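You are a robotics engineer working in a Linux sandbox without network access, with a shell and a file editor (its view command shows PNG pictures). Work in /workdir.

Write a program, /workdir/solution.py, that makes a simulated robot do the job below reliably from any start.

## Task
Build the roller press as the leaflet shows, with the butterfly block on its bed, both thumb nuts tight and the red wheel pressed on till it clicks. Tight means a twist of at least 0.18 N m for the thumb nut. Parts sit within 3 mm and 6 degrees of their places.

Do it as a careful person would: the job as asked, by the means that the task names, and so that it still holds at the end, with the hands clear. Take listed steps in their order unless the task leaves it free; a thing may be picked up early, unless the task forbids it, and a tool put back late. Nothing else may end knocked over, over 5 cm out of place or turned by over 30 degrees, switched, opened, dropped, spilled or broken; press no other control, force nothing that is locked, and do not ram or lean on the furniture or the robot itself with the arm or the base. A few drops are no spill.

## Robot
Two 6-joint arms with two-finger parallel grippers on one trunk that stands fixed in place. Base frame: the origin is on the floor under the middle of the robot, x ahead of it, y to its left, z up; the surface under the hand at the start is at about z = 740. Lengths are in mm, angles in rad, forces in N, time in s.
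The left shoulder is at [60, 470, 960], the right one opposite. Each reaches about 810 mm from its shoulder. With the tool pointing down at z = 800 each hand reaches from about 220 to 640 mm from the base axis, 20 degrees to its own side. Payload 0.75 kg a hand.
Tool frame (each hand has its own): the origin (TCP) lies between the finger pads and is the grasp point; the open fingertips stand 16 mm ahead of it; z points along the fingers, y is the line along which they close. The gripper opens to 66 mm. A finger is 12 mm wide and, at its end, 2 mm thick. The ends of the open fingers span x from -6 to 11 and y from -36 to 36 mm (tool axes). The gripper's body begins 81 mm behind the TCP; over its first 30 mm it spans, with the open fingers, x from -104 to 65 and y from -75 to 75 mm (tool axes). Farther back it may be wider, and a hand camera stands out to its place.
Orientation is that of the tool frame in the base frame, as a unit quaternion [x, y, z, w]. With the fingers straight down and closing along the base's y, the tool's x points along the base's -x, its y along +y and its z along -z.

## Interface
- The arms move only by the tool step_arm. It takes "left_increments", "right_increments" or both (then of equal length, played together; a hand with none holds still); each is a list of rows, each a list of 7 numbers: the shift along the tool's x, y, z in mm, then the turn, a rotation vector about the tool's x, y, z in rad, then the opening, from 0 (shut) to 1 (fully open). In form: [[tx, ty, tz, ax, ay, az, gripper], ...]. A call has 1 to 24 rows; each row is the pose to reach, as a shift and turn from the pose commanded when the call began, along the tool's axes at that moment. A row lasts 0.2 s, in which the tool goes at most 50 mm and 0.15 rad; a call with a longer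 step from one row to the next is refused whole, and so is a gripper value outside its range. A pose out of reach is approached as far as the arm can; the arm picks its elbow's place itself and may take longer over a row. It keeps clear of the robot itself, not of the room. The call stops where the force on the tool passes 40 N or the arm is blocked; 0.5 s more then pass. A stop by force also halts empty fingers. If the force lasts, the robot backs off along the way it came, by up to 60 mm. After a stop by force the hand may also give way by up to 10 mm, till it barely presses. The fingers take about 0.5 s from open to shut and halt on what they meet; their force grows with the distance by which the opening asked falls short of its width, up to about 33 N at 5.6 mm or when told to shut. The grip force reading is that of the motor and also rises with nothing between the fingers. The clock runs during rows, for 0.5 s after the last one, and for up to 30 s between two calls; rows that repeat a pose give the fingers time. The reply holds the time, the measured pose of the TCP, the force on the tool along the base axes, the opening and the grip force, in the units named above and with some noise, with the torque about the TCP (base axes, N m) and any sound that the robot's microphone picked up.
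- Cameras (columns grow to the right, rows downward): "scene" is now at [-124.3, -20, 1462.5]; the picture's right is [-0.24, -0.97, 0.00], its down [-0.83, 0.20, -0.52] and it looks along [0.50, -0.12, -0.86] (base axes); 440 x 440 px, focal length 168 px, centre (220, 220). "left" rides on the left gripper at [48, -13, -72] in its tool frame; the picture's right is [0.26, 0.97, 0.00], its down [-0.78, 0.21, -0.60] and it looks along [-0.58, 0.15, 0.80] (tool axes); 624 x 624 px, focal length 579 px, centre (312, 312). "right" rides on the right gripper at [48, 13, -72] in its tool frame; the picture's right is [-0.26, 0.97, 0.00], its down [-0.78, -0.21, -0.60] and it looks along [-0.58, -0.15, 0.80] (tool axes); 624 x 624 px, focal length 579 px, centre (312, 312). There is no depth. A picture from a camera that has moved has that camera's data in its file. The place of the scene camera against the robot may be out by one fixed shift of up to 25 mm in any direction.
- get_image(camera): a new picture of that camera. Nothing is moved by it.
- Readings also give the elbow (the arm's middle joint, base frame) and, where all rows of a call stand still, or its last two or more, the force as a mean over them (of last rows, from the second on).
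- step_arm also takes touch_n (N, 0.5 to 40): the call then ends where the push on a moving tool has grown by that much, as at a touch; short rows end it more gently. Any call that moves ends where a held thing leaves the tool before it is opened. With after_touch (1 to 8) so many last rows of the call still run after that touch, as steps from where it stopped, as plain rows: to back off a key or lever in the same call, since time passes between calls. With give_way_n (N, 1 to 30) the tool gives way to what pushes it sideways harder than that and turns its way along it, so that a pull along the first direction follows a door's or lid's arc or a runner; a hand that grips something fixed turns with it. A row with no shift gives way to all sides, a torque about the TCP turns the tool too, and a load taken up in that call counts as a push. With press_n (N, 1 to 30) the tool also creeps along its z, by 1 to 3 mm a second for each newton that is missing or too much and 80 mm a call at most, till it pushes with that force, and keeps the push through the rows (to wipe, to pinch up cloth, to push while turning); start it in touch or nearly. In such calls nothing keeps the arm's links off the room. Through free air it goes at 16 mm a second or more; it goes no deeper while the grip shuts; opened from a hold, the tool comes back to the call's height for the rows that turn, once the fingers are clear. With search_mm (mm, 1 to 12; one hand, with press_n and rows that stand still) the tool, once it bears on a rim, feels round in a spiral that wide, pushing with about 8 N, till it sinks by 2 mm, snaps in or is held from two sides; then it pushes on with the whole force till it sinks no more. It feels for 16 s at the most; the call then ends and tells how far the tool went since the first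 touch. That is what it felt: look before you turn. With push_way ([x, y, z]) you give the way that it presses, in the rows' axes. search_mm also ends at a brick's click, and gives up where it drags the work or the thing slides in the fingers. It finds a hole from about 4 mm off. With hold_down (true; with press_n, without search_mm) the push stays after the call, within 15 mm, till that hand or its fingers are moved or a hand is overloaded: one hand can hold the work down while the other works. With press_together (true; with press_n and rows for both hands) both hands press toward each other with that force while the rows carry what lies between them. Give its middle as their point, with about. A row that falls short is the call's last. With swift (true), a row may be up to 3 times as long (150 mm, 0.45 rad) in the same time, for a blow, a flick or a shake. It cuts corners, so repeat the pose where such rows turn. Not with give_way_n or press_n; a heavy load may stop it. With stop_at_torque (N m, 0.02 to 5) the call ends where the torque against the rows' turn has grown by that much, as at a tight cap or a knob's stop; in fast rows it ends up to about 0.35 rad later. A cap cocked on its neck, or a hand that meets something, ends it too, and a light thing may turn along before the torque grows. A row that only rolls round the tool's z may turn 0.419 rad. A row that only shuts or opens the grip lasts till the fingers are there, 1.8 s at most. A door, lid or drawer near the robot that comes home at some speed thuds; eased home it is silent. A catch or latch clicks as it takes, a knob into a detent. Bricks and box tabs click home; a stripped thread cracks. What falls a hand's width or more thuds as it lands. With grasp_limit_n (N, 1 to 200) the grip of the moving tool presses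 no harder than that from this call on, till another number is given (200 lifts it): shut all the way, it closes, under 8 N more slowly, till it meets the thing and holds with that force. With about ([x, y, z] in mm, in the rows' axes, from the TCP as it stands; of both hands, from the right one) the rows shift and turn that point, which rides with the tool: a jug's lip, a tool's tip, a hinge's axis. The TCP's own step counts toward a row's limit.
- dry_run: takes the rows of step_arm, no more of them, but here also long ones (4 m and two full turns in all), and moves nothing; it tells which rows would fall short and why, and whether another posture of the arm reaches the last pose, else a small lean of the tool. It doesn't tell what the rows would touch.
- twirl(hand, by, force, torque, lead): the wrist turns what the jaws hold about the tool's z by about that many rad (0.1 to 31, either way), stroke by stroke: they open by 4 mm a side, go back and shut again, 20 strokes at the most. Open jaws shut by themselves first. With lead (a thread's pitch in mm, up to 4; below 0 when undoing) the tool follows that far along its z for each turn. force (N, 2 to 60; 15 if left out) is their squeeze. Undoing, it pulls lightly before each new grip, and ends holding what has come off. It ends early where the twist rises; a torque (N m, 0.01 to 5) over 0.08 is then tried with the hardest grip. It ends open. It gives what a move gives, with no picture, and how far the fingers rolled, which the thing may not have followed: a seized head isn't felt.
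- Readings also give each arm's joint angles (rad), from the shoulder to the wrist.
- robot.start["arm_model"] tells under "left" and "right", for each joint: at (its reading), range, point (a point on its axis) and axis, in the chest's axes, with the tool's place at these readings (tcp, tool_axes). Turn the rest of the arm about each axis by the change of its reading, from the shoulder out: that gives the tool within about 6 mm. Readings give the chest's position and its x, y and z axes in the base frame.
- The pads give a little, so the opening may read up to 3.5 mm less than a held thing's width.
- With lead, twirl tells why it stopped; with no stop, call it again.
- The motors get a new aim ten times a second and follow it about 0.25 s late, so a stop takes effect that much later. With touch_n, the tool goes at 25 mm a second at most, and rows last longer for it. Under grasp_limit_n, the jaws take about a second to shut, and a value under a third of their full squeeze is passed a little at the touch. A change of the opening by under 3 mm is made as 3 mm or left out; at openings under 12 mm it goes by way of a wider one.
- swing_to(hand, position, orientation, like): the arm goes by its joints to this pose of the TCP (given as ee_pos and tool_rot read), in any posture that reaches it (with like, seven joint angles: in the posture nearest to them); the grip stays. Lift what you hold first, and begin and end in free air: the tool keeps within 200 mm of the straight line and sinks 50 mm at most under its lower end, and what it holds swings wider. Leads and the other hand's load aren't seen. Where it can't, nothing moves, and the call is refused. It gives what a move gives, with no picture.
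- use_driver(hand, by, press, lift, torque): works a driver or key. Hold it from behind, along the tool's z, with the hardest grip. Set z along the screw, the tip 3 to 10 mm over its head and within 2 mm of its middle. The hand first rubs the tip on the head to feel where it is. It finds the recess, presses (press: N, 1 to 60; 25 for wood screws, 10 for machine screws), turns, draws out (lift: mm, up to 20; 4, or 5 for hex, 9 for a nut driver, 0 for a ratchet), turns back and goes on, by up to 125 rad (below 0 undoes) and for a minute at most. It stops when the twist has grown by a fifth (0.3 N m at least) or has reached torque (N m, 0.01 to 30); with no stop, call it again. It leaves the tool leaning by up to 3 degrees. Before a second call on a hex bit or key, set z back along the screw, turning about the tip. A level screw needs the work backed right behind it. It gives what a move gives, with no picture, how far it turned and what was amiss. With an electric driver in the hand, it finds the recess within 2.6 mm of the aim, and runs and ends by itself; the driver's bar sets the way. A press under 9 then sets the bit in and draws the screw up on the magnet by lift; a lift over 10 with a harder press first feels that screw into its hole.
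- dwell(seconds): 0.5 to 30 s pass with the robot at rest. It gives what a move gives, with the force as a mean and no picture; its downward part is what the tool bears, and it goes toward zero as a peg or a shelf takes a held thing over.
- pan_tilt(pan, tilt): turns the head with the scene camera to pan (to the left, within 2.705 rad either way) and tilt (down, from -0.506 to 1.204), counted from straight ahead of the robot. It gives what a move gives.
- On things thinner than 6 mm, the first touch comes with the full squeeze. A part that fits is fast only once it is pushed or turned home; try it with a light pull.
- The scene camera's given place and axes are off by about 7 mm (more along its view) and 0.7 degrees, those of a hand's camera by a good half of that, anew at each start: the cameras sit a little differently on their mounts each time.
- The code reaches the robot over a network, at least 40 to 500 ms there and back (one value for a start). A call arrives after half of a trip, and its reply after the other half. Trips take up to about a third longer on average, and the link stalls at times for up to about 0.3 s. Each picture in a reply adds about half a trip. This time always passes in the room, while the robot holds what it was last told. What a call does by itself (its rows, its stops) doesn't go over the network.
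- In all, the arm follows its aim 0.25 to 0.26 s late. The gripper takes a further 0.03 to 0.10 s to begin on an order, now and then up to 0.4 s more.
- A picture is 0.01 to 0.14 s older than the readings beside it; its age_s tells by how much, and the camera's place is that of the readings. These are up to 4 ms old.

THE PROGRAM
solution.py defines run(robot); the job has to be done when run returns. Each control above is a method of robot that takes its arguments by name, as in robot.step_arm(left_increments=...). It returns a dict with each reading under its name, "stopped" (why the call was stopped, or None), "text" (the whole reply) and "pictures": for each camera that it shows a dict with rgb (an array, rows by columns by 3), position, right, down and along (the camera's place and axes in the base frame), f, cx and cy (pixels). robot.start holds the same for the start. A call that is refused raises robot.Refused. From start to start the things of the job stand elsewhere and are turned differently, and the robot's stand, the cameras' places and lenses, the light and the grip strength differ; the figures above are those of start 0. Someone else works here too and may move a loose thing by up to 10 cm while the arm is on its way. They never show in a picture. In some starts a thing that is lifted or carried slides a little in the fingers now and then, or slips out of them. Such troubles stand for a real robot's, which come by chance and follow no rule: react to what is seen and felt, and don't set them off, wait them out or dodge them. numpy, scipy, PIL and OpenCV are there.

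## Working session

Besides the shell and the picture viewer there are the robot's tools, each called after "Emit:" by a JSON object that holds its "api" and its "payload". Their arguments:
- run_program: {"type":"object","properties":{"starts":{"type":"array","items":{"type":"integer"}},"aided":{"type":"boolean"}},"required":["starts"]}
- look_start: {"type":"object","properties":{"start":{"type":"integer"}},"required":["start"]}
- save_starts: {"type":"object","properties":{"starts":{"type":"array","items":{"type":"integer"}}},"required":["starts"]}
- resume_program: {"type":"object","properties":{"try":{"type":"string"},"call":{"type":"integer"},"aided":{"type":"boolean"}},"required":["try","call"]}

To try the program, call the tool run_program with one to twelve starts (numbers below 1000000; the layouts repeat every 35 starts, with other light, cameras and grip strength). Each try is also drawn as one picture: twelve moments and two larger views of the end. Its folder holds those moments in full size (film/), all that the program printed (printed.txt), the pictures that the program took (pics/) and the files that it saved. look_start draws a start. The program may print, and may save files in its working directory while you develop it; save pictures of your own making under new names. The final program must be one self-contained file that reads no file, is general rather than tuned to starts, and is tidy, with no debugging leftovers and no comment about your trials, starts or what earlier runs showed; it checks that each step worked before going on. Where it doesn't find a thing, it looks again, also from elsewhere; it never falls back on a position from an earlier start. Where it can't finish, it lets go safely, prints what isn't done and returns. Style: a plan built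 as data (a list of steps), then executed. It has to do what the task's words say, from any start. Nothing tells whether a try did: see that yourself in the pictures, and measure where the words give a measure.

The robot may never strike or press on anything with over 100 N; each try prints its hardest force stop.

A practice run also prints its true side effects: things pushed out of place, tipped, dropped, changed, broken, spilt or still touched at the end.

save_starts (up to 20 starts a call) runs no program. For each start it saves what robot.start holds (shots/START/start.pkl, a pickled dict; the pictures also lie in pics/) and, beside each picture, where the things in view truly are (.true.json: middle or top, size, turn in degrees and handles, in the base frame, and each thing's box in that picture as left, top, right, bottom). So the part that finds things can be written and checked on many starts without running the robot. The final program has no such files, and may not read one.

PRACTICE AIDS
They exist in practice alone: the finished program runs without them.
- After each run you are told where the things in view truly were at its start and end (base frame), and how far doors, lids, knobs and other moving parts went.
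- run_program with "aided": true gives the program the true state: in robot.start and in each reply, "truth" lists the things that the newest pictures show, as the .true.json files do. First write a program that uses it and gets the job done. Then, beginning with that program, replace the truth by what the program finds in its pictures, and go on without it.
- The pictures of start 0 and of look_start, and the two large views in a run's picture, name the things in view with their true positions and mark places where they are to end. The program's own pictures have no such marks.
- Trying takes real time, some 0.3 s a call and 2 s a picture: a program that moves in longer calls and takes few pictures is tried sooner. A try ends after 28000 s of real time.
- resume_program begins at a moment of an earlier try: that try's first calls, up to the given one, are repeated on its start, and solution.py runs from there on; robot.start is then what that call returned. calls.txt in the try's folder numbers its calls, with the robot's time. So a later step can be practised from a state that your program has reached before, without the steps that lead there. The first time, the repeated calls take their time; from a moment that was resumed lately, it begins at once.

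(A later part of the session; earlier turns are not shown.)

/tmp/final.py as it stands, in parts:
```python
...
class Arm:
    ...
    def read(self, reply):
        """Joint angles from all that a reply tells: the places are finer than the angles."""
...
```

```bash
cd /workdir/dev && (python3 flow.py 8 > /tmp/f1.txt 2>&1 &); cat rp.py; python3 - <<'EOF'
import symtable,builtins,importlib.util,time
src=open('/tmp/final.py').read()
t0=time.time();spec=importlib.util.spec_from_file_location('f','/tmp/final.py');m=importlib.util.module_from_spec(spec);spec.loader.exec_module(m);print('import',time.time()-t0)
def walk(t):
    for s in t.get_symbols():
        if s.is_global() and s.is_referenced() and not hasattr(m,s.get_name()) and not hasattr(builtins,s.get_name()): print('undefined',s.get_name(),t.get_name())
    for c in t.get_children(): walk(c)
walk(symtable.symtable(src,'f','exec'))
EOF
for m in arm body parts sight world reach layout scout hands job; do python3 - <<EOF
import ast,difflib
a=ast.unparse(ast.parse(open('/workdir/bak/dev_034b/$m.py').read())).split('\n');b=ast.unparse(ast.parse(open('/workdir/dev/$m.py').read())).split('\n')
for l in difflib.unified_diff(a,b,n=0,lineterm=''):
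    if l[0] in '+-' and '"""' not in l and l[:3] not in('+++','---'): print('$m',l[0],l[1:].strip()[:170])
EOF
done
```

```text
"""Offline replay: exec(open('rp.py').read()); S=load(run,n); pic=picture(S,run,call)"""
exec(open('off.py').read())
import json
def set_arms(S,run,call):
    m=np.loadtxt(f'/workdir/runs/{run}/motors.txt')
    for a in S.body.arms:
        r=m[(m[:,0]<call)&(m[:,1]==(a.name=='left'))][-1]; a.q,a.aim,a.width=r[2:8],r[8:14],r[26]
def picture(S,run,call):
    calls=[int(l.split()[0]) for l in open(f'/workdir/runs/{run}/calls.txt') if 'get_image' in l]
    fs=sorted((f for f in glob.glob(f'/workdir/runs/{run}/pics/*.png') if '/000_' not in f),key=lambda f:int(f.split('/')[-1].split('_')[0]))
    f=fs[calls.index(call)-len(calls)]; name=f.split('_')[-1][:-4]
    set_arms(S,run,call)
    d=json.load(open(f[:-3]+'json')); L=S.lenses[getattr(S.body,name)]
    return S.world.picture(dict(rgb=np.array(Image.open(f).convert('RGB')),f=L.f,cx=L.centre[0]+.5,cy=L.centre[1]+.5),getattr(S.body,name))
def zoom(S,pic,things,k=4,half=130,gamma=.6,at=None):
    c=pic.pixels(apply(inv(pic.pose()),things[0].middle() if at is None else at)).astype(int).clip(half,624-half)
    im=(255*(pic.rgb/255)**gamma).astype(np.uint8)[c[1]-half:c[1]+half,c[0]-half:c[0]+half]
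    im=cv2.resize(im,None,fx=k,fy=k,interpolation=cv2.INTER_CUBIC); raw=im.copy()
    for t in things:
        u=pic.edge_lines(t.shape,inv(pic.pose())@t.pose(),S.world.blockers(pic,t),600)[0]
        for p in (u-c+half+.5)*k-.5: cv2.circle(im,tuple((p*16).astype(int)),16,(255,0,255),-1,cv2.LINE_AA,4)
    return raw[::-1,::-1],im[::-1,::-1]
import functools as _ft
@_ft.cache
def _index(run):
    calls=[(int(l.split()[0])) for l in open(f'/workdir/runs/{run}/calls.txt') if 'get_image' in l]
    fs=sorted((f for f in glob.glob(f'/workdir/runs/{run}/pics/*.png') if '/000_' not in f),key=lambda f:int(f.split('/')[-1].split('_')[0]))
    return dict(zip(calls[::-1],fs[::-1])),np.loadtxt(f'/workdir/runs/{run}/motors.txt')
def set_arms(S,run,call):
    m=_index(run)[1]
    for a in S.body.arms:
        r=m[(m[:,0]<call)&(m[:,1]==(a.name=='left'))]
        if len(r): r=r[-1]; a.q,a.aim,a.width=r[2:8],r[8:14],r[26]
def picture(S,run,call):
    f=_index(run)[0][call]; name=f.split('_')[-1][:-4]
    set_arms(S,run,call); L=S.lenses[getattr(S.body,name)]
    return S.world.picture(dict(rgb=np.array(Image.open(f).convert('RGB')),f=L.f,cx=L.centre[0]+.5,cy=L.centre[1]+.5),getattr(S.body,name))
def cps(run): return sorted(int(f.split('_')[-1][:-4]) for f in glob.glob(f'/workdir/runs/{run}/cp_*.pkl'))
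import 1.308671236038208
undefined a top
arm + SLACK = spread(0.35, 0.08)
arm - SLACK = spread(0.35, 0.08)
body - self.send({arm: [arm.aim + turn + arm.swerve(arm.q + turn, point, drift, axis) for turn, drift in zip(turns, drifts)]})
body + aims = [arm.aim + turn + arm.swerve(arm.q + turn, point, drift, axis) for turn, drift in zip(turns, drifts)]
body + self.send({arm: aims})
parts - frame = [box(-26, 26, -79.4, -75.4, 8.2, 12), box(-26, 26, -37.4, -33.4, 8.2, 12)] + mirrored([box(22, 26, -75.4, -37.4, 8.2, 12)], 0)
parts + frame = [box(-26, 26, -79.4, -75.4, 8.2, 12), box(-26, 26, -37.4, -33.4, 8.2, 12)]
parts + frame += mirrored([box(22, 26, -75.4, -37.4, 8.2, 12)], 0)
parts - self.name, self.count, self.shape, self.pinches, self.lies, self.rocks = (name, count, shape, pinches, lies, rocks)
parts + self.name, self.count, self.shape = (name, count, shape)
parts + self.pinches, self.lies, self.rocks = (pinches, lies, rocks)
parts + along the base's axes and in degrees. It bears on the parts of the earlier steps under, which are seen to again
parts - self.host, self.bite, self.ledge, self.play, self.ending, self.under = (host, bite, ledge, spread(*play), ending, under)
parts + self.host, self.bite, self.ledge = (host, bite, ledge)
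parts + self.play, self.ending, self.under = (spread(*play), ending, under)
sight - stray = (cv2.erode(inside, np.ones((7, 7))) > 0) & (cv2.distanceTransform(off, cv2.DIST_L2, 3) > 1.5 + scale / 2)
sight + apart = cv2.distanceTransform(off, cv2.DIST_L2, 3)
sight + stray = (cv2.erode(inside, np.ones((7, 7))) > 0) & (apart > 1.5 + scale / 2)
world - return hand_solids(frames[-1] @ arm.slack.value, arm.width, arm.name) + [(FOREARM, frames[2]), (UPPER_ARM, frames[1])]
world + hand = hand_solids(frames[-1] @ arm.slack.value, arm.width, arm.name)
world + return hand + [(FOREARM, frames[2]), (UPPER_ARM, frames[1])]
world - return sorted((thing for thing in self.things if thing.kind is kind), key=lambda thing: -thing.credit)[:kind.count]
world + alike = [thing for thing in self.things if thing.kind is kind]
world + return sorted(alike, key=lambda thing: -thing.credit)[:kind.count]
world - return picture.fit(thing.shape, inv(picture.pose()) @ thing.pose(), cov, self.blockers(picture, thing), known=known)
world + start = inv(picture.pose()) @ thing.pose()
world + return picture.fit(thing.shape, start, cov, self.blockers(picture, thing), known=known)
world - inner, outer = np.linalg.norm((tones - plane @ np.linalg.pinv(plane[32:]) @ tones[32:]).reshape(2, -1), axis=1)
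world + contrast = tones - plane @ np.linalg.pinv(plane[32:]) @ tones[32:]
world + inner, outer = np.linalg.norm(contrast.reshape(2, -1), axis=1)
world - marks = marks or [base.middle()[:2] for base in self.of(BASE)] or [self.arms[0].shoulder[:2, 3] * (1, 0) + (400, 0)]
world - return np.mean(marks, axis=0)
world + marks = marks or [base.middle()[:2] for base in self.of(BASE)]
world + return np.mean(marks or [self.arms[0].shoulder[:2, 3] * (1, 0) + (400, 0)], axis=0)
world + screens = [(solid, T, 2) for solid, T, _ in blockers]
world - return borne and self.on_table(point) and picture.shows(apply(inv(C), [point]), [(solid, T, 2) for solid, T, _ in blockers])[0]
world + return borne and self.on_table(point) and picture.shows(apply(inv(C), [point]), screens)[0]
world - rays = itertools.islice(picture.blobs(kind.paint, kind.girth * picture.f / reach, wanted), 3 if perch else 8)
world + blobs = picture.blobs(kind.paint, kind.girth * picture.f / reach, wanted)
world + rays = itertools.islice(blobs, 3 if perch else 8)
world - for rival in contenders(picture, kind, [ray / ray[2]], self.blockers(picture, thing), kind in self.fallen, thing.perch)[:1]:
world + blockers = self.blockers(picture, thing)
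world + for rival in contenders(picture, kind, [ray / ray[2]], blockers, kind in self.fallen, thing.perch)[:1]:
reach - leans, found = (range(-40, 41, 20) if kind is NUT else range(-140, 141, 10) if kind.notched else range(-70, 71, 10), [])
reach + leans = range(-40, 41, 20) if kind is NUT else range(-140, 141, 10) if kind.notched else range(-70, 71, 10)
reach + found = []
reach - self.stations = np.stack([self.tools @ pose((0, 0, -BACK_OFF)), self.tools, shifted(self.tools, self.way * travel)], 1)
reach + backed, raised = (self.tools @ pose((0, 0, -BACK_OFF)), shifted(self.tools, self.way * travel))
reach + self.stations = np.stack([backed, self.tools, raised], 1)
reach - return self if only is self.grasps else type(self)(self.kind, self.T, self.way, self.travel, self.room, self.spare, only)
reach + if only is self.grasps:
reach + return self
reach + return type(self)(self.kind, self.T, self.way, self.travel, self.room, self.spare, only)
reach - leans = np.array([0 * home, 0.6 * home, 0.7 * unit(T[:3, 3] * (-1, -1, 0)), -T[:3, 2] / max(-T[2, 2], 0.5) * (1, 1, 0)])
reach + backward = -T[:3, 2] / max(-T[2, 2], 0.5) * (1, 1, 0)
reach + leans = np.array([0 * home, 0.6 * home, 0.7 * unit(T[:3, 3] * (-1, -1, 0)), backward])
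reach - higher = arm.joints(np.array([shifted(arm.tool(way[-1]), 30 * (lean + UP)) for lean in np.roll(leans, -first, 0)]))
reach + steps = 30 * (np.roll(leans, -first, 0) + UP)
reach + higher = arm.joints(np.array([shifted(arm.tool(way[-1]), step) for step in steps]))
layout - for pivot in [start, end, *itertools.product((start[0], end[0] + 30, max(end[0] - 30, x - 103)), y + np.array([-15, 15, 45]))]:
layout + midway = itertools.product((start[0], end[0] + 30, max(end[0] - 30, x - 103)), y + np.array([-15, 15, 45]))
layout + for pivot in [start, end, *midway]:
layout - marks = np.array([np.interp(np.linspace(0, run[-1], int(run[-1] / 14) + 2), run, column) for column in marks.T]).T
layout + even = np.linspace(0, run[-1], int(run[-1] / 14) + 2)
layout + marks = np.array([np.interp(even, run, column) for column in marks.T]).T
layout - cost = grips[arm][k] + berth.tightness(k) + strain(q[:last + 1, k]).mean() + last / 12 + left[last] / 4
layout - choices.append((cost, (arm, berth, k, stops[1:last + 1])))
layout + cost = grips[arm][k] + berth.tightness(k) + strain(q[:last + 1, k]).mean()
layout + choices.append((cost + last / 12 + left[last] / 4, (arm, berth, k, stops[1:last + 1])))
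scout - worth = np.array([1 / np.linalg.norm(camera[:3, 3] - focus) for camera in cameras]) * np.exp(-0.3 * abs(q - arm.q).max(1))
scout + worth = np.array([1 / np.linalg.norm(camera[:3, 3] - focus) for camera in cameras])
scout + worth *= np.exp(-0.3 * abs(q - arm.q).max(1))
scout - if self.face(arm, base.middle(), [(base.shape, base.pose())], bearings=(bearing - 10, bearing, bearing + 10), slopes=(40, 50, 60), distances=(300, 360)):
scout + if self.face(arm, base.middle(), [(base.shape, base.pose())], slopes=(40, 50, 60), distances=(300, 360), bearings=(bearing - 10, bearing, bearing + 10)):
scout - clear = self.sight(arm, camera, grid, screens) | np.any([solid.distance(apply(inv(T), grid)) < 5 for solid, T in known], axis=0)
scout + taken = np.any([solid.distance(apply(inv(T), grid)) < 5 for solid, T in known], axis=0)
scout + clear = self.sight(arm, camera, grid, screens) | taken
scout - self.sweep([kind], lambda: sum((thing.credit > 0.5 for thing in self.world.of(kind))) == kind.count, near, 10)
scout + self.sweep([kind], lambda: sum((thing.credit > 0.5 for thing in self.world.of(kind))) == kind.count, near, most=10)
hands - subjects, broadside = ([(thing.shape, poses[0]), (host.shape, host.pose())], poses[0][:3, 1] * (thing.kind is REST))
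hands + subjects = [(thing.shape, poses[0]), (host.shape, host.pose())]
hands + broadside = poses[0][:3, 1] * (thing.kind is REST)
job - return ((goal - T)[:3, 3] @ self.inward(step), np.linalg.norm(self.aside(step)), turn_between(step.kind.shape, goal, T))
job + along = (goal - T)[:3, 3] @ self.inward(step)
job + return (along, np.linalg.norm(self.aside(step)), turn_between(step.kind.shape, goal, T))
job - subjects, bearings = ([(thing.shape, thing.pose()), (BASE.shape, self.base.pose())], self.dice.permutation(BEARINGS)[:6])
job + subjects = [(thing.shape, thing.pose()), (BASE.shape, self.base.pose())]
job + bearings = self.dice.permutation(BEARINGS)[:6]
job - berth = berth_in_press(step.kind, thing.pose(), -self.inward(step), 0, room_in(self.world, thing, also=also))
job + room = room_in(self.world, thing, also=also)
job + berth = berth_in_press(step.kind, thing.pose(), -self.inward(step), 0, room)
job - self.body.orbit(arm, min(arm.aim[5] + (0.28 if loaded else 0.56 if height < 1.9 else 1.12), STROKE), hub, way)
job + stride = 0.28 if loaded else 0.56 if height < 1.9 else 1.12
job + self.body.orbit(arm, min(arm.aim[5] + stride, STROKE), hub, way)
job - except (Trouble, self.robot.Refused) as trouble:
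job + except Exception as trouble:
```

```bash
for i in $(seq 1 20); do pgrep -f flow.py >/dev/null || break; sleep 5; done; cat /tmp/f1.txt; cd /workdir/dev && python3 final.py && mkdir -p ../bak/dev_035 && cp *.py ../bak/dev_035/ && cp ../solution.py ../bak/solution_035.py && head -40 ../solution.py && tail -30 ../solution.py; df -h /workdir | tail -1
```

```text
8 True r10 (424,-5,108;14) |ch l10 q0.74 |ch l20 @374,200 l20 q0.79 |be l20 q0.62 |be l40 @374,-160 r20 q1.26 r0 (403,-85,90;8) |dr l0 q0.61 |be l30 @374,60 r20 q1.67 |be l50 @374,60 r20 q1.28 |be r0 q0.87 |bu r10 q0.72 |to l30 q0.83 |pr r0 q0.88 |pr r20 q1.65 |br r0 q1.15 |th r0 q0.85 |th ? r0 q0.91 r0 q1.45 |wh l33 q1.53 r40 q1.42 1352s cpu90
"""Builds the roller press of the leaflet with two arms.

Things are found by fitting their shapes to the cameras' pictures. One Kalman filter holds their poses together with
the errors of the arms and cameras. Each part is carried to its guide, lined up under both hands' cameras, pushed in
lightly and looked at again. plan_for lists the steps, and run carries them out.

Lengths are in mm and forces in N; a pose is a 4 x 4 matrix.
"""
import contextlib
import functools
import itertools
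import re

import cv2
import numpy as np
from scipy.ndimage import uniform_filter
from scipy.spatial import ConvexHull
from scipy.spatial.transform import Rotation


# Geometry -------------------------------------------------------------------------------------------------------------

def rot(axis, degrees):
    return Rotation.from_euler(axis, degrees, degrees=True).as_matrix()


def pose(p=(0, 0, 0), R=np.eye(3)):
    T = np.eye(4)
    T[:3, :3], T[:3, 3] = R, p
    return T


def inv(T):
    return np.linalg.inv(T)


def apply(T, points):
    return np.asarray(points, float) @ T[:3, :3].T + T[:3, 3]


                    raise Trouble(f"no spot for the {thing.kind.name}")
                self.carry(carry)
                self.set_down(carry)
        if not all([self.park(arm) for arm in self.body.arms]):
            raise Trouble("no clear path away from the press")


# The plan -------------------------------------------------------------------------------------------------------------

def plan_for(job):
    """The whole job as a list of steps: what each is to achieve, the action, and what that acts on."""
    plan = [("find the base", job.get_bearings), ("find the parts", job.survey)]
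    nuts = [step for step in job.steps if step.kind is NUT]
    for stage in (job.steps[:4], job.steps[4:]):
        plan.append(("bring the base within reach", job.site_base, stage))
        for step in stage:
            plan.append((f"fit the {step.kind.name}", job.fit, step))
            plan += [(f"see to the {earlier.kind.name} again", job.fit, earlier) for earlier in step.under]
            plan += [("tighten the thumb nut", job.fit, nut) for nut in nuts if step is nuts[-1]]
    return plan


def run(robot):
    job = Job(robot)
    plan = plan_for(job)
    while plan and job.persist(*plan[0][1:]):
        plan.pop(0)
    clear = job.persist(job.stand_clear, tries=3)
    undone = [name for name, *_ in plan] + ["take the hands clear"] * (not clear)
    print("Not done: " + "; ".join(undone) if undone else "The press is built.")
/dev/vda        252G   49G   33G  61% /
```

Emit:
{"api": "run_program", "payload": {"starts": [210,211,212,213,214,215,216,217,218,219,220,221], "aided": false}}

```text
start 210: the program ran to its end; ended at 2234 s after 1349 calls; force stops 0; side effects: none; picture: runs/035_start210/film.png
truly, at the start (base frame, mm): press base middle [553.0, -66.0, 805.0], turned 179.0 degrees; slotted cheek middle [602.0, 270.0, 796.0], turned -90.0 degrees; brass bearing middle [381.0, 167.0, 756.0], turned 28.0 degrees; pressure block middle [418.0, -221.0, 753.0], turned 50.0 degrees; bed rest middle [627.0, 110.0, 777.0], turned -90.0 degrees; slotted cheek middle [602.0, 205.0, 796.0], turned -90.0 degrees; brass bearing middle [360.0, 295.0, 756.0], turned 41.0 degrees; pressure block middle [428.0, -298.0, 759.0], turned 178.0 degrees; bed rest middle [572.0, 110.0, 777.0], turned -90.0 degrees; drive roller middle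 [507.0, 202.0, 761.0], turned 180.0 degrees; top roller middle [447.0, 220.0, 761.0], turned -179.0 degrees; press bed middle [579.0, -260.0, 756.0], turned 67.0 degrees; butterfly printing block middle [605.0, -573.0, 747.0], turned 88.0 degrees; press bridge middle [547.0, -382.0, 758.0], turned 0.0 degrees; thumb nut middle [463.0, -248.0, 752.0], turned 6.0 degrees; thumb nut middle [409.0, -492.0, 753.0], turned -149.0 degrees
truly, at the end (base frame, mm): press base middle [372.0, -70.0, 805.0], turned -101.0 degrees; slotted cheek middle [381.0, -24.0, 800.0], turned -101.0 degrees; brass bearing middle [380.0, -23.0, 786.0], turned 80.0 degrees; pressure block middle [363.0, -117.0, 835.0], turned -101.0 degrees; bed rest middle [323.0, -61.0, 781.0], turned -101.0 degrees; slotted cheek middle [363.0, -116.0, 800.0], turned -101.0 degrees; brass bearing middle [364.0, -117.0, 786.0], turned 80.0 degrees; pressure block middle [381.0, -24.0, 835.0], turned 79.0 degrees; drive roller middle [369.0, -87.0, 790.0], turned -10.0 degrees; top roller middle [372.0, -71.0, 828.0], turned -10.0 degrees; press bed middle [372.0, -71.0, 811.0], turned -101.0 degrees; butterfly printing block middle [317.0, -60.0, 820.0], turned -101.0 degrees; press bridge middle [372.0, -70.0, 855.0], turned -101.0 degrees; thumb nut middle [375.0, -140.0, 867.0], turned 85.0 degrees; thumb nut middle [369.0, -1.0, 867.0], turned 164.0 degrees; hand wheel middle [356.0, -161.0, 790.0], turned 170.0 degrees
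Trying again: the bed rest has slid in the fingers
Trying again: the thumb nut has slid in the fingers
Trying again: stopped in row 1 (right hand): the held thing left the tool; the commanded pose is now the measured one
Trying again: the thumb nut is not between the fingers
The press is built.

start 211: the program ran to its end; ended at 2348 s after 1162 calls; force stops 0; side effects: none; picture: runs/035_start211/film.png
truly, at the start (base frame, mm): press base middle [412.0, -84.0, 805.0], turned 110.0 degrees; slotted cheek middle [502.0, 270.0, 796.0], turned -90.0 degrees; brass bearing middle [281.0, 256.0, 756.0], turned -54.0 degrees; pressure block middle [435.0, -220.0, 753.0], turned -168.0 degrees; bed rest middle [527.0, 110.0, 777.0], turned -90.0 degrees; slotted cheek middle [502.0, 205.0, 796.0], turned -90.0 degrees; brass bearing middle [307.0, 314.0, 754.0], turned -137.0 degrees; pressure block middle [316.0, -364.0, 759.0], turned -62.0 degrees; bed rest middle [472.0, 110.0, 777.0], turned -90.0 degrees; drive roller middle [407.0, 202.0, 761.0], turned 180.0 degrees; top roller middle [347.0, 220.0, 761.0], turned -179.0 degrees; press bed middle [447.0, -295.0, 759.0], turned -90.0 degrees; butterfly printing block middle [709.0, -435.0, 747.0], turned 161.0 degrees; press bridge middle [447.0, -382.0, 758.0], turned 0.0 degrees; thumb nut middle [311.0, -316.0, 753.0], turned -121.0 degrees; thumb nut middle [303.0, -443.0, 753.0], turned -87.0 degrees
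truly, at the end (base frame, mm): press base middle [306.0, -49.0, 805.0], turned 90.0 degrees; slotted cheek middle [306.0, -2.0, 800.0], turned 90.0 degrees; bed rest middle [356.0, -50.0, 781.0], turned -90.0 degrees; slotted cheek middle [305.0, -96.0, 800.0], turned -90.0 degrees; brass bearing middle [306.0, -2.0, 786.0], turned -90.0 degrees; bed rest middle [256.0, -49.0, 781.0], turned 90.0 degrees; drive roller middle [305.0, -32.0, 790.0], turned 180.0 degrees; top roller middle [306.0, -50.0, 828.0], turned 177.0 degrees; press bed middle [308.0, -49.0, 811.0], turned 89.0 degrees; butterfly printing block middle [364.0, -49.0, 820.0], turned 89.0 degrees; press bridge middle [306.0, -49.0, 855.0], turned 89.0 degrees; thumb nut middle [290.0, 19.0, 867.0], turned 88.0 degrees; thumb nut middle [321.0, -117.0, 867.0], turned 137.0 degrees; hand wheel middle [306.0, 43.0, 790.0], turned 180.0 degrees; fittings board middle [402.0, -380.0, 746.0], turned -90.0 degrees; roller board middle [401.0, 180.0, 747.0], turned -90.0 degrees
Trying again: the arm fell short of its pose
The press is built.

start 212: the program ran to its end; ended at 1995 s after 1173 calls; force stops 0; side effects: none; picture: runs/035_start212/film.png
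truly, at the start (base frame, mm): press base middle [449.0, 2.0, 805.0], turned 178.0 degrees; slotted cheek middle [552.0, 320.0, 796.0], turned -90.0 degrees; brass bearing middle [304.0, 205.0, 756.0], turned -54.0 degrees; pressure block middle [480.0, -463.0, 756.0], turned -170.0 degrees; bed rest middle [577.0, 160.0, 777.0], turned -90.0 degrees; slotted cheek middle [552.0, 255.0, 796.0], turned -90.0 degrees; brass bearing middle [316.0, 364.0, 754.0], turned 124.0 degrees; pressure block middle [386.0, -341.0, 759.0], turned -15.0 degrees; bed rest middle [522.0, 160.0, 777.0], turned -90.0 degrees; drive roller middle [457.0, 252.0, 761.0], turned 179.0 degrees; top roller middle [397.0, 270.0, 761.0], turned -179.0 degrees; press bed middle [500.0, -198.0, 754.0], turned -145.0 degrees; butterfly printing block middle [735.0, -359.0, 747.0], turned -25.0 degrees; press bridge middle [497.0, -332.0, 758.0], turned 0.0 degrees; thumb nut middle [341.0, -195.0, 751.0], turned -150.0 degrees; thumb nut middle [399.0, -460.0, 752.0], turned -98.0 degrees
truly, at the end (base frame, mm): press base middle [326.0, -19.0, 805.0], turned 87.0 degrees; slotted cheek middle [324.0, -66.0, 800.0], turned 87.0 degrees; brass bearing middle [329.0, 28.0, 786.0], turned -93.0 degrees; bed rest middle [376.0, -21.0, 781.0], turned -93.0 degrees; slotted cheek middle [328.0, 28.0, 800.0], turned -93.0 degrees; pressure block middle [328.0, 29.0, 835.0], turned 87.0 degrees; bed rest middle [276.0, -16.0, 781.0], turned 87.0 degrees; drive roller middle [327.0, -2.0, 790.0], turned -94.0 degrees; top roller middle [325.0, -18.0, 828.0], turned -180.0 degrees; press bed middle [326.0, -18.0, 811.0], turned 87.0 degrees; butterfly printing block middle [381.0, -21.0, 820.0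], turned 87.0 degrees; press bridge middle [326.0, -18.0, 855.0], turned 87.0 degrees; thumb nut middle [338.0, -87.0, 867.0], turned -38.0 degrees; thumb nut middle [313.0, 50.0, 867.0], turned -151.0 degrees; hand wheel middle [331.0, 73.0, 790.0], turned -13.0 degrees; fittings board middle [452.0, -330.0, 746.0], turned -90.0 degrees
Trying again: the bed has slid in the fingers
Trying again: stopped in row 9 (right hand): the held thing left the tool; the commanded pose is now the measured one
The press is built.

start 213: the program ran to its end; ended at 1867 s after 1182 calls; force stops 0; side effects: none; picture: runs/035_start213/film.png
truly, at the start (base frame, mm): press base middle [404.0, -48.0, 805.0], turned 131.0 degrees; slotted cheek middle [522.0, 317.0, 796.0], turned -100.0 degrees; brass bearing middle [321.0, 355.0, 756.0], turned -66.0 degrees; pressure block middle [298.0, -236.0, 759.0], turned -81.0 degrees; bed rest middle [518.0, 155.0, 777.0], turned -100.0 degrees; slotted cheek middle [511.0, 253.0, 796.0], turned -100.0 degrees; brass bearing middle [319.0, 126.0, 754.0], turned -80.0 degrees; pressure block middle [297.0, -468.0, 756.0], turned 115.0 degrees; bed rest middle [464.0, 165.0, 777.0], turned -100.0 degrees; drive roller middle [417.0, 267.0, 761.0], turned 169.0 degrees; top roller middle [361.0, 295.0, 761.0], turned 170.0 degrees; press bed middle [399.0, -513.0, 750.0], turned -141.0 degrees; butterfly printing block middle [513.0, -461.0, 752.0], turned -130.0 degrees; press bridge middle [447.0, -332.0, 758.0], turned 0.0 degrees; thumb nut middle [329.0, -386.0, 753.0], turned -72.0 degrees; thumb nut middle [330.0, -325.0, 753.0], turned 128.0 degrees
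truly, at the end (base frame, mm): press base middle [303.0, -38.0, 805.0], turned 117.0 degrees; slotted cheek middle [324.0, -80.0, 800.0], turned 117.0 degrees; brass bearing middle [283.0, 4.0, 786.0], turned 117.0 degrees; pressure block middle [282.0, 4.0, 835.0], turned -63.0 degrees; bed rest middle [348.0, -15.0, 781.0], turned 117.0 degrees; slotted cheek middle [282.0, 4.0, 800.0], turned 117.0 degrees; bed rest middle [259.0, -60.0, 781.0], turned 117.0 degrees; drive roller middle [295.0, -23.0, 790.0], turned -153.0 degrees; top roller middle [304.0, -39.0, 828.0], turned -158.0 degrees; press bed middle [303.0, -37.0, 811.0], turned 117.0 degrees; butterfly printing block middle [353.0, -12.0, 820.0], turned 117.0 degrees; press bridge middle [303.0, -38.0, 855.0], turned 116.0 degrees; thumb nut middle [258.0, 16.0, 867.0], turned 118.0 degrees; thumb nut middle [348.0, -91.0, 867.0], turned 46.0 degrees; hand wheel middle [262.0, 44.0, 790.0], turned -153.0 degrees; fittings board middle [402.0, -330.0, 746.0], turned -90.0 degrees
Trying again: the bed does not sit right
The press is built.

start 214: the program ran to its end; ended at 2057 s after 1248 calls; force stops 0; side effects: none; picture: runs/035_start214/film.png
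truly, at the start (base frame, mm): press base middle [501.0, -48.0, 805.0], turned -39.0 degrees; slotted cheek middle [552.0, 320.0, 796.0], turned -90.0 degrees; brass bearing middle [293.0, 137.0, 754.0], turned 45.0 degrees; pressure block middle [395.0, -321.0, 759.0], turned 106.0 degrees; bed rest middle [577.0, 160.0, 777.0], turned -90.0 degrees; slotted cheek middle [552.0, 255.0, 796.0], turned -90.0 degrees; brass bearing middle [345.0, 322.0, 756.0], turned -60.0 degrees; pressure block middle [368.0, -435.0, 759.0], turned 84.0 degrees; bed rest middle [522.0, 160.0, 777.0], turned -90.0 degrees; drive roller middle [457.0, 252.0, 761.0], turned 179.0 degrees; top roller middle [397.0, 270.0, 761.0], turned -179.0 degrees; press bed middle [528.0, -240.0, 759.0], turned -95.0 degrees; butterfly printing block middle [557.0, -448.0, 753.0], turned -98.0 degrees; press bridge middle [521.0, -326.0, 758.0], turned -5.0 degrees; thumb nut middle [436.0, -453.0, 751.0], turned -75.0 degrees; thumb nut middle [359.0, -379.0, 753.0], turned 37.0 degrees
truly, at the end (base frame, mm): press base middle [346.0, -30.0, 805.0], turned -84.0 degrees; slotted cheek middle [351.0, -77.0, 800.0], turned 96.0 degrees; brass bearing middle [340.0, 17.0, 786.0], turned 96.0 degrees; pressure block middle [351.0, -77.0, 835.0], turned -83.0 degrees; bed rest middle [296.0, -36.0, 781.0], turned -84.0 degrees; slotted cheek middle [340.0, 17.0, 800.0], turned 96.0 degrees; brass bearing middle [350.0, -77.0, 786.0], turned -84.0 degrees; pressure block middle [340.0, 17.0, 835.0], turned -84.0 degrees; drive roller middle [347.0, -47.0, 790.0], turned 6.0 degrees; top roller middle [345.0, -32.0, 828.0], turned -175.0 degrees; press bed middle [346.0, -31.0, 811.0], turned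 -84.0 degrees; butterfly printing block middle [291.0, -36.0, 820.0], turned -84.0 degrees; press bridge middle [345.0, -30.0, 855.0], turned -84.0 degrees; thumb nut middle [369.0, -96.0, 867.0], turned 41.0 degrees; thumb nut middle [322.0, 36.0, 867.0], turned -21.0 degrees; hand wheel middle [355.0, -122.0, 790.0], turned 6.0 degrees
Trying again: the pressure block lies otherwise than it seemed
Trying again: the bridge lies otherwise than it seemed
Trying again: stopped in row 8 (right hand): the held thing left the tool; the commanded pose is now the measured one
The press is built.

start 215: the program ran to its end; ended at 2287 s after 1335 calls; force stops 0; side effects: none; picture: runs/035_start215/film.png
truly, at the start (base frame, mm): press base middle [535.0, -116.0, 805.0], turned -16.0 degrees; slotted cheek middle [552.0, 270.0, 796.0], turned -90.0 degrees; brass bearing middle [458.0, 65.0, 756.0], turned 129.0 degrees; pressure block middle [366.0, -301.0, 759.0], turned 167.0 degrees; bed rest middle [577.0, 110.0, 777.0], turned -90.0 degrees; slotted cheek middle [552.0, 205.0, 796.0], turned -90.0 degrees; brass bearing middle [291.0, 183.0, 753.0], turned -19.0 degrees; pressure block middle [350.0, -226.0, 753.0], turned 15.0 degrees; bed rest middle [522.0, 110.0, 777.0], turned -90.0 degrees; drive roller middle [457.0, 202.0, 761.0], turned 179.0 degrees; top roller middle [397.0, 220.0, 761.0], turned -180.0 degrees; press bed middle [497.0, -295.0, 759.0], turned -90.0 degrees; butterfly printing block middle [710.0, -426.0, 747.0], turned -133.0 degrees; press bridge middle [497.0, -382.0, 758.0], turned 0.0 degrees; thumb nut middle [362.0, -482.0, 753.0], turned 4.0 degrees; thumb nut middle [437.0, -479.0, 753.0],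 turned 13.0 degrees
truly, at the end (base frame, mm): press base middle [339.0, -62.0, 805.0], turned -82.0 degrees; slotted cheek middle [332.0, -15.0, 800.0], turned 98.0 degrees; brass bearing middle [347.0, -107.0, 786.0], turned -81.0 degrees; pressure block middle [333.0, -15.0, 835.0], turned -82.0 degrees; bed rest middle [290.0, -69.0, 781.0], turned 98.0 degrees; slotted cheek middle [346.0, -108.0, 800.0], turned -82.0 degrees; brass bearing middle [332.0, -15.0, 786.0], turned 99.0 degrees; pressure block middle [346.0, -108.0, 835.0], turned -82.0 degrees; drive roller middle [342.0, -79.0, 790.0], turned 9.0 degrees; top roller middle [340.0, -62.0, 828.0], turned 9.0 degrees; press bed middle [340.0, -61.0, 811.0], turned -82.0 degrees; butterfly printing block middle [285.0, -68.0, 820.0], turned -82.0 degrees; press bridge middle [339.0, -61.0, 855.0], turned -82.0 degrees; thumb nut middle [314.0, 3.0, 867.0], turned -124.0 degrees; thumb nut middle [365.0, -127.0, 867.0], turned -36.0 degrees; hand wheel middle [354.0, -153.0, 790.0], turned -171.0 degrees
Trying again: the wheel does not sit right
The press is built.

start 216: the program ran to its end; ended at 1933 s after 1154 calls; force stops 0; side effects: none; picture: runs/035_start216/film.png
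truly, at the start (base frame, mm): press base middle [500.0, -8.0, 805.0], turned 178.0 degrees; slotted cheek middle [557.0, 328.0, 796.0], turned -94.0 degrees; brass bearing middle [345.0, 243.0, 756.0], turned 166.0 degrees; pressure block middle [421.0, -530.0, 753.0], turned -105.0 degrees; bed rest middle [570.0, 167.0, 777.0], turned -94.0 degrees; slotted cheek middle [552.0, 264.0, 796.0], turned -94.0 degrees; brass bearing middle [397.0, 132.0, 756.0], turned -98.0 degrees; pressure block middle [388.0, -170.0, 753.0], turned -160.0 degrees; bed rest middle [515.0, 171.0, 777.0], turned -94.0 degrees; drive roller middle [457.0, 268.0, 761.0], turned 175.0 degrees; top roller middle [399.0, 291.0, 761.0], turned 176.0 degrees; press bed middle [497.0, -245.0, 759.0], turned -90.0 degrees; butterfly printing block middle [647.0, -431.0, 747.0], turned -112.0 degrees; press bridge middle [497.0, -332.0, 758.0], turned 0.0 degrees; thumb nut middle [369.0, -446.0, 753.0], turned -20.0 degrees; thumb nut middle [437.0, -175.0, 747.0], turned -83.0 degrees
truly, at the end (base frame, mm): press base middle [337.0, -46.0, 805.0], turned 92.0 degrees; slotted cheek middle [339.0, -93.0, 800.0], turned 92.0 degrees; brass bearing middle [336.0, 2.0, 786.0], turned 92.0 degrees; bed rest middle [387.0, -44.0, 781.0], turned -88.0 degrees; slotted cheek middle [336.0, 1.0, 800.0], turned 92.0 degrees; pressure block middle [335.0, 1.0, 835.0], turned 92.0 degrees; bed rest middle [287.0, -47.0, 781.0], turned 92.0 degrees; drive roller middle [337.0, -28.0, 790.0], turned -10.0 degrees; top roller middle [337.0, -44.0, 828.0], turned -5.0 degrees; press bed middle [338.0, -45.0, 811.0], turned 92.0 degrees; butterfly printing block middle [394.0, -43.0, 820.0], turned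 92.0 degrees; press bridge middle [338.0, -45.0, 855.0], turned 92.0 degrees; thumb nut middle [356.0, -113.0, 867.0], turned 93.0 degrees; thumb nut middle [318.0, 22.0, 867.0], turned -70.0 degrees; hand wheel middle [334.0, 47.0, 790.0], turned -178.0 degrees; fittings board middle [452.0, -330.0, 746.0], turned -90.0 degrees
Trying again: stopped in row 10 (left hand): the held thing left the tool; the commanded pose is now the measured one
Trying again: the bearing lies otherwise than it seemed
The press is built.

start 217: the program ran to its end; ended at 2027 s after 1298 calls; force stops 0; side effects: none; picture: runs/035_start217/film.png
truly, at the start (base frame, mm): press base middle [503.0, -46.0, 805.0], turned -166.0 degrees; slotted cheek middle [545.0, 333.0, 796.0], turned -89.0 degrees; brass bearing middle [323.0, 104.0, 754.0], turned -65.0 degrees; pressure block middle [367.0, -419.0, 759.0], turned -145.0 degrees; bed rest middle [573.0, 173.0, 777.0], turned -89.0 degrees; slotted cheek middle [546.0, 268.0, 796.0], turned -89.0 degrees; brass bearing middle [454.0, 117.0, 756.0], turned -57.0 degrees; pressure block middle [380.0, -190.0, 750.0], turned 121.0 degrees; bed rest middle [518.0, 172.0, 777.0], turned -89.0 degrees; drive roller middle [451.0, 263.0, 761.0], turned 180.0 degrees; top roller middle [391.0, 280.0, 761.0], turned -179.0 degrees; press bed middle [497.0, -245.0, 759.0], turned -90.0 degrees; butterfly printing block middle [586.0, -436.0, 753.0], turned -61.0 degrees; press bridge middle [497.0, -332.0, 758.0], turned 0.0 degrees; thumb nut middle [496.0, -170.0, 747.0], turned -73.0 degrees; thumb nut middle [445.0, -509.0, 747.0], turned -175.0 degrees
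truly, at the end (base frame, mm): press base middle [324.0, -27.0, 805.0], turned -82.0 degrees; slotted cheek middle [318.0, 20.0, 800.0], turned -82.0 degrees; brass bearing middle [317.0, 20.0, 786.0], turned -81.0 degrees; bed rest middle [275.0, -33.0, 781.0], turned 98.0 degrees; slotted cheek middle [331.0, -73.0, 800.0], turned -82.0 degrees; pressure block middle [318.0, 20.0, 835.0], turned -82.0 degrees; bed rest middle [373.0, -19.0, 781.0], turned -82.0 degrees; drive roller middle [327.0, -44.0, 790.0], turned 9.0 degrees; top roller middle [325.0, -29.0, 828.0], turned 23.0 degrees; press bed middle [325.0, -27.0, 811.0], turned -82.0 degrees; butterfly printing block middle [270.0, -34.0, 820.0], turned -82.0 degrees; press bridge middle [324.0, -27.0, 855.0], turned -82.0 degrees; thumb nut middle [299.0, 38.0, 867.0], turned -68.0 degrees; thumb nut middle [349.0, -92.0, 867.0], turned 147.0 degrees; hand wheel middle [339.0, -118.0, 790.0], turned 9.0 degrees; fittings board middle [452.0, -330.0, 746.0], turned -90.0 degrees
Trying again: the thumb nut is not between the fingers
The press is built.

start 218: the program ran to its end; ended at 2166 s after 1334 calls; force stops 0; side effects: none; picture: runs/035_start218/film.png
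truly, at the start (base frame, mm): press base middle [531.0, -42.0, 805.0], turned 157.0 degrees; slotted cheek middle [638.0, 348.0, 796.0], turned -86.0 degrees; brass bearing middle [491.0, 203.0, 756.0], turned 96.0 degrees; pressure block middle [456.0, -514.0, 753.0], turned -109.0 degrees; bed rest middle [675.0, 190.0, 777.0], turned -86.0 degrees; brass bearing middle [394.0, 133.0, 754.0], turned -108.0 degrees; pressure block middle [577.0, -182.0, 753.0], turned 48.0 degrees; bed rest middle [620.0, 186.0, 777.0], turned -86.0 degrees; drive roller middle [549.0, 273.0, 761.0], turned -177.0 degrees; top roller middle [487.0, 287.0, 761.0], turned -175.0 degrees; press bed middle [597.0, -245.0, 759.0], turned -90.0 degrees; butterfly printing block middle [665.0, -462.0, 752.0], turned 162.0 degrees; press bridge middle [597.0, -332.0, 758.0], turned 0.0 degrees; thumb nut middle [592.0, -449.0, 753.0], turned 22.0 degrees; thumb nut middle [453.0, -461.0, 752.0], turned 30.0 degrees; hand wheel middle [491.0, 163.0, 771.0], turned 170.0 degrees
truly, at the end (base frame, mm): press base middle [403.0, -49.0, 805.0], turned 92.0 degrees; slotted cheek middle [406.0, -96.0, 800.0], turned 92.0 degrees; pressure block middle [401.0, -2.0, 835.0], turned -88.0 degrees; bed rest middle [453.0, -47.0, 781.0], turned -88.0 degrees; slotted cheek middle [402.0, -2.0, 800.0], turned 92.0 degrees; brass bearing middle [402.0, -2.0, 786.0], turned 92.0 degrees; bed rest middle [354.0, -51.0, 781.0], turned -88.0 degrees; drive roller middle [403.0, -32.0, 790.0], turned 3.0 degrees; top roller middle [404.0, -49.0, 828.0], turned 3.0 degrees; press bed middle [404.0, -49.0, 811.0], turned 93.0 degrees; butterfly printing block middle [460.0, -46.0, 820.0], turned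 93.0 degrees; press bridge middle [404.0, -49.0, 855.0], turned -88.0 degrees; thumb nut middle [422.0, -116.0, 867.0], turned -170.0 degrees; thumb nut middle [385.0, 18.0, 867.0], turned 66.0 degrees; hand wheel middle [400.0, 42.0, 790.0], turned -177.0 degrees; fittings board middle [552.0, -330.0, 746.0], turned -90.0 degrees
Trying again: the pressure block lies otherwise than it seemed
The press is built.

start 219: the program ran to its end; ended at 1888 s after 1198 calls; force stops 0; side effects: none; picture: runs/035_start219/film.png
truly, at the start (base frame, mm): press base middle [503.0, -36.0, 805.0], turned 147.0 degrees; slotted cheek middle [552.0, 320.0, 796.0], turned -90.0 degrees; brass bearing middle [312.0, 338.0, 756.0], turned -133.0 degrees; pressure block middle [510.0, -525.0, 753.0], turned -171.0 degrees; bed rest middle [577.0, 160.0, 777.0], turned -90.0 degrees; slotted cheek middle [552.0, 255.0, 796.0], turned -90.0 degrees; brass bearing middle [480.0, 125.0, 756.0], turned -104.0 degrees; pressure block middle [449.0, -512.0, 753.0], turned -114.0 degrees; bed rest middle [522.0, 160.0, 777.0], turned -90.0 degrees; drive roller middle [457.0, 252.0, 761.0], turned 179.0 degrees; top roller middle [397.0, 270.0, 761.0], turned -179.0 degrees; press bed middle [495.0, -219.0, 759.0], turned -99.0 degrees; butterfly printing block middle [594.0, -396.0, 752.0], turned -24.0 degrees; press bridge middle [480.0, -323.0, 758.0], turned 0.0 degrees; thumb nut middle [404.0, -405.0, 753.0], turned 8.0 degrees; thumb nut middle [479.0, -420.0, 753.0], turned -120.0 degrees
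truly, at the end (base frame, mm): press base middle [344.0, -25.0, 805.0], turned 98.0 degrees; slotted cheek middle [337.0, 21.0, 800.0], turned 98.0 degrees; pressure block middle [337.0, 22.0, 835.0], turned 98.0 degrees; bed rest middle [394.0, -18.0, 781.0], turned -82.0 degrees; slotted cheek middle [350.0, -72.0, 800.0], turned -82.0 degrees; brass bearing middle [337.0, 21.0, 786.0], turned 98.0 degrees; bed rest middle [294.0, -32.0, 781.0], turned 98.0 degrees; drive roller middle [341.0, -8.0, 790.0], turned -8.0 degrees; top roller middle [343.0, -26.0, 828.0], turned -172.0 degrees; press bed middle [343.0, -25.0, 811.0], turned 98.0 degrees; butterfly printing block middle [399.0, -17.0, 820.0], turned 97.0 degrees; press bridge middle [344.0, -24.0, 855.0], turned 98.0 degrees; thumb nut middle [319.0, 40.0, 867.0], turned -151.0 degrees; thumb nut middle [369.0, -91.0, 867.0], turned 62.0 degrees; hand wheel middle [330.0, 66.0, 790.0], turned 3.0 degrees; fittings board middle [435.0, -321.0, 746.0], turned -90.0 degrees
Trying again: the arm fell short of its pose
Trying again: the bearing lies otherwise than it seemed
Trying again: the bed rest does not sit right
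Trying again: the pressure block lies otherwise than it seemed
The press is built.

start 220: the program ran to its end; ended at 2100 s after 1158 calls; force stops 0; side effects: none; picture: runs/035_start220/film.png
truly, at the start (base frame, mm): press base middle [403.0, -17.0, 805.0], turned -178.0 degrees; slotted cheek middle [557.0, 322.0, 796.0], turned -92.0 degrees; brass bearing middle [296.0, 261.0, 754.0], turned -123.0 degrees; pressure block middle [344.0, -397.0, 759.0], turned 143.0 degrees; bed rest middle [576.0, 161.0, 777.0], turned -92.0 degrees; slotted cheek middle [554.0, 257.0, 796.0], turned -92.0 degrees; brass bearing middle [330.0, 160.0, 756.0], turned 96.0 degrees; pressure block middle [497.0, -410.0, 759.0], turned 109.0 degrees; bed rest middle [521.0, 163.0, 777.0], turned -92.0 degrees; drive roller middle [459.0, 257.0, 761.0], turned 177.0 degrees; top roller middle [400.0, 277.0, 761.0], turned 178.0 degrees; press bed middle [466.0, -196.0, 755.0], turned 167.0 degrees; butterfly printing block middle [659.0, -364.0, 747.0], turned 58.0 degrees; press bridge middle [497.0, -332.0, 758.0], turned 0.0 degrees; thumb nut middle [440.0, -430.0, 753.0], turned 82.0 degrees; thumb nut middle [342.0, -495.0, 747.0], turned 32.0 degrees
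truly, at the end (base frame, mm): press base middle [333.0, -8.0, 805.0], turned 101.0 degrees; slotted cheek middle [342.0, -54.0, 800.0], turned -79.0 degrees; brass bearing middle [324.0, 38.0, 786.0], turned -79.0 degrees; bed rest middle [383.0, 1.0, 781.0], turned -79.0 degrees; slotted cheek middle [325.0, 38.0, 800.0], turned 101.0 degrees; drive roller middle [330.0, 9.0, 790.0], turned -169.0 degrees; press bed middle [333.0, -8.0, 811.0], turned 101.0 degrees; butterfly printing block middle [389.0, 3.0, 820.0], turned 101.0 degrees; press bridge middle [333.0, -8.0, 855.0], turned 100.0 degrees; thumb nut middle [362.0, -72.0, 867.0], turned 123.0 degrees; thumb nut middle [305.0, 56.0, 867.0], turned -137.0 degrees; hand wheel middle [316.0, 83.0, 790.0], turned -160.0 degrees; fittings board middle [452.0, -330.0, 746.0], turned -90.0 degrees; roller board middle [454.0, 238.0, 747.0], turned -92.0 degrees
Trying again: the butterfly block is not where it was
The press is built.

start 221: the program ran to its end; ended at 1953 s after 1304 calls; force stops 0; side effects: none; picture: runs/035_start221/film.png
truly, at the start (base frame, mm): press base middle [465.0, -82.0, 805.0], turned 112.0 degrees; slotted cheek middle [559.0, 322.0, 796.0], turned -95.0 degrees; brass bearing middle [306.0, 353.0, 755.0], turned 133.0 degrees; pressure block middle [371.0, -242.0, 759.0], turned -31.0 degrees; bed rest middle [569.0, 161.0, 777.0], turned -95.0 degrees; slotted cheek middle [553.0, 258.0, 796.0], turned -95.0 degrees; brass bearing middle [318.0, 217.0, 756.0], turned -49.0 degrees; pressure block middle [440.0, -432.0, 759.0], turned 16.0 degrees; bed rest middle [514.0, 166.0, 777.0], turned -95.0 degrees; drive roller middle [458.0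, 263.0, 761.0], turned 174.0 degrees; top roller middle [400.0, 287.0, 761.0], turned 175.0 degrees; press bed middle [497.0, -245.0, 759.0], turned -90.0 degrees; butterfly printing block middle [588.0, -395.0, 753.0], turned 7.0 degrees; press bridge middle [497.0, -332.0, 758.0], turned 0.0 degrees; thumb nut middle [370.0, -426.0, 753.0], turned -84.0 degrees; thumb nut middle [386.0, -326.0, 753.0], turned -171.0 degrees
truly, at the end (base frame, mm): press base middle [325.0, -25.0, 805.0], turned 106.0 degrees; slotted cheek middle [338.0, -71.0, 800.0], turned 106.0 degrees; pressure block middle [312.0, 20.0, 835.0], turned -74.0 degrees; bed rest middle [373.0, -11.0, 781.0], turned -74.0 degrees; slotted cheek middle [312.0, 20.0, 800.0], turned 106.0 degrees; brass bearing middle [312.0, 20.0, 786.0], turned -74.0 degrees; bed rest middle [277.0, -38.0, 781.0], turned 106.0 degrees; drive roller middle [321.0, -8.0, 790.0], turned -164.0 degrees; top roller middle [324.0, -23.0, 828.0], turned -162.0 degrees; press bed middle [326.0, -24.0, 811.0], turned 106.0 degrees; butterfly printing block middle [380.0, -8.0, 820.0], turned 106.0 degrees; press bridge middle [325.0, -25.0, 855.0], turned 105.0 degrees; thumb nut middle [291.0, 36.0, 867.0], turned 63.0 degrees; thumb nut middle [359.0, -86.0, 867.0], turned 110.0 degrees; hand wheel middle [300.0, 64.0, 790.0], turned -164.0 degrees; fittings board middle [452.0, -330.0, 746.0], turned -90.0 degrees
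Trying again: the drive roller does not sit right
Trying again: the pressure block is not where it was
The press is built.
```

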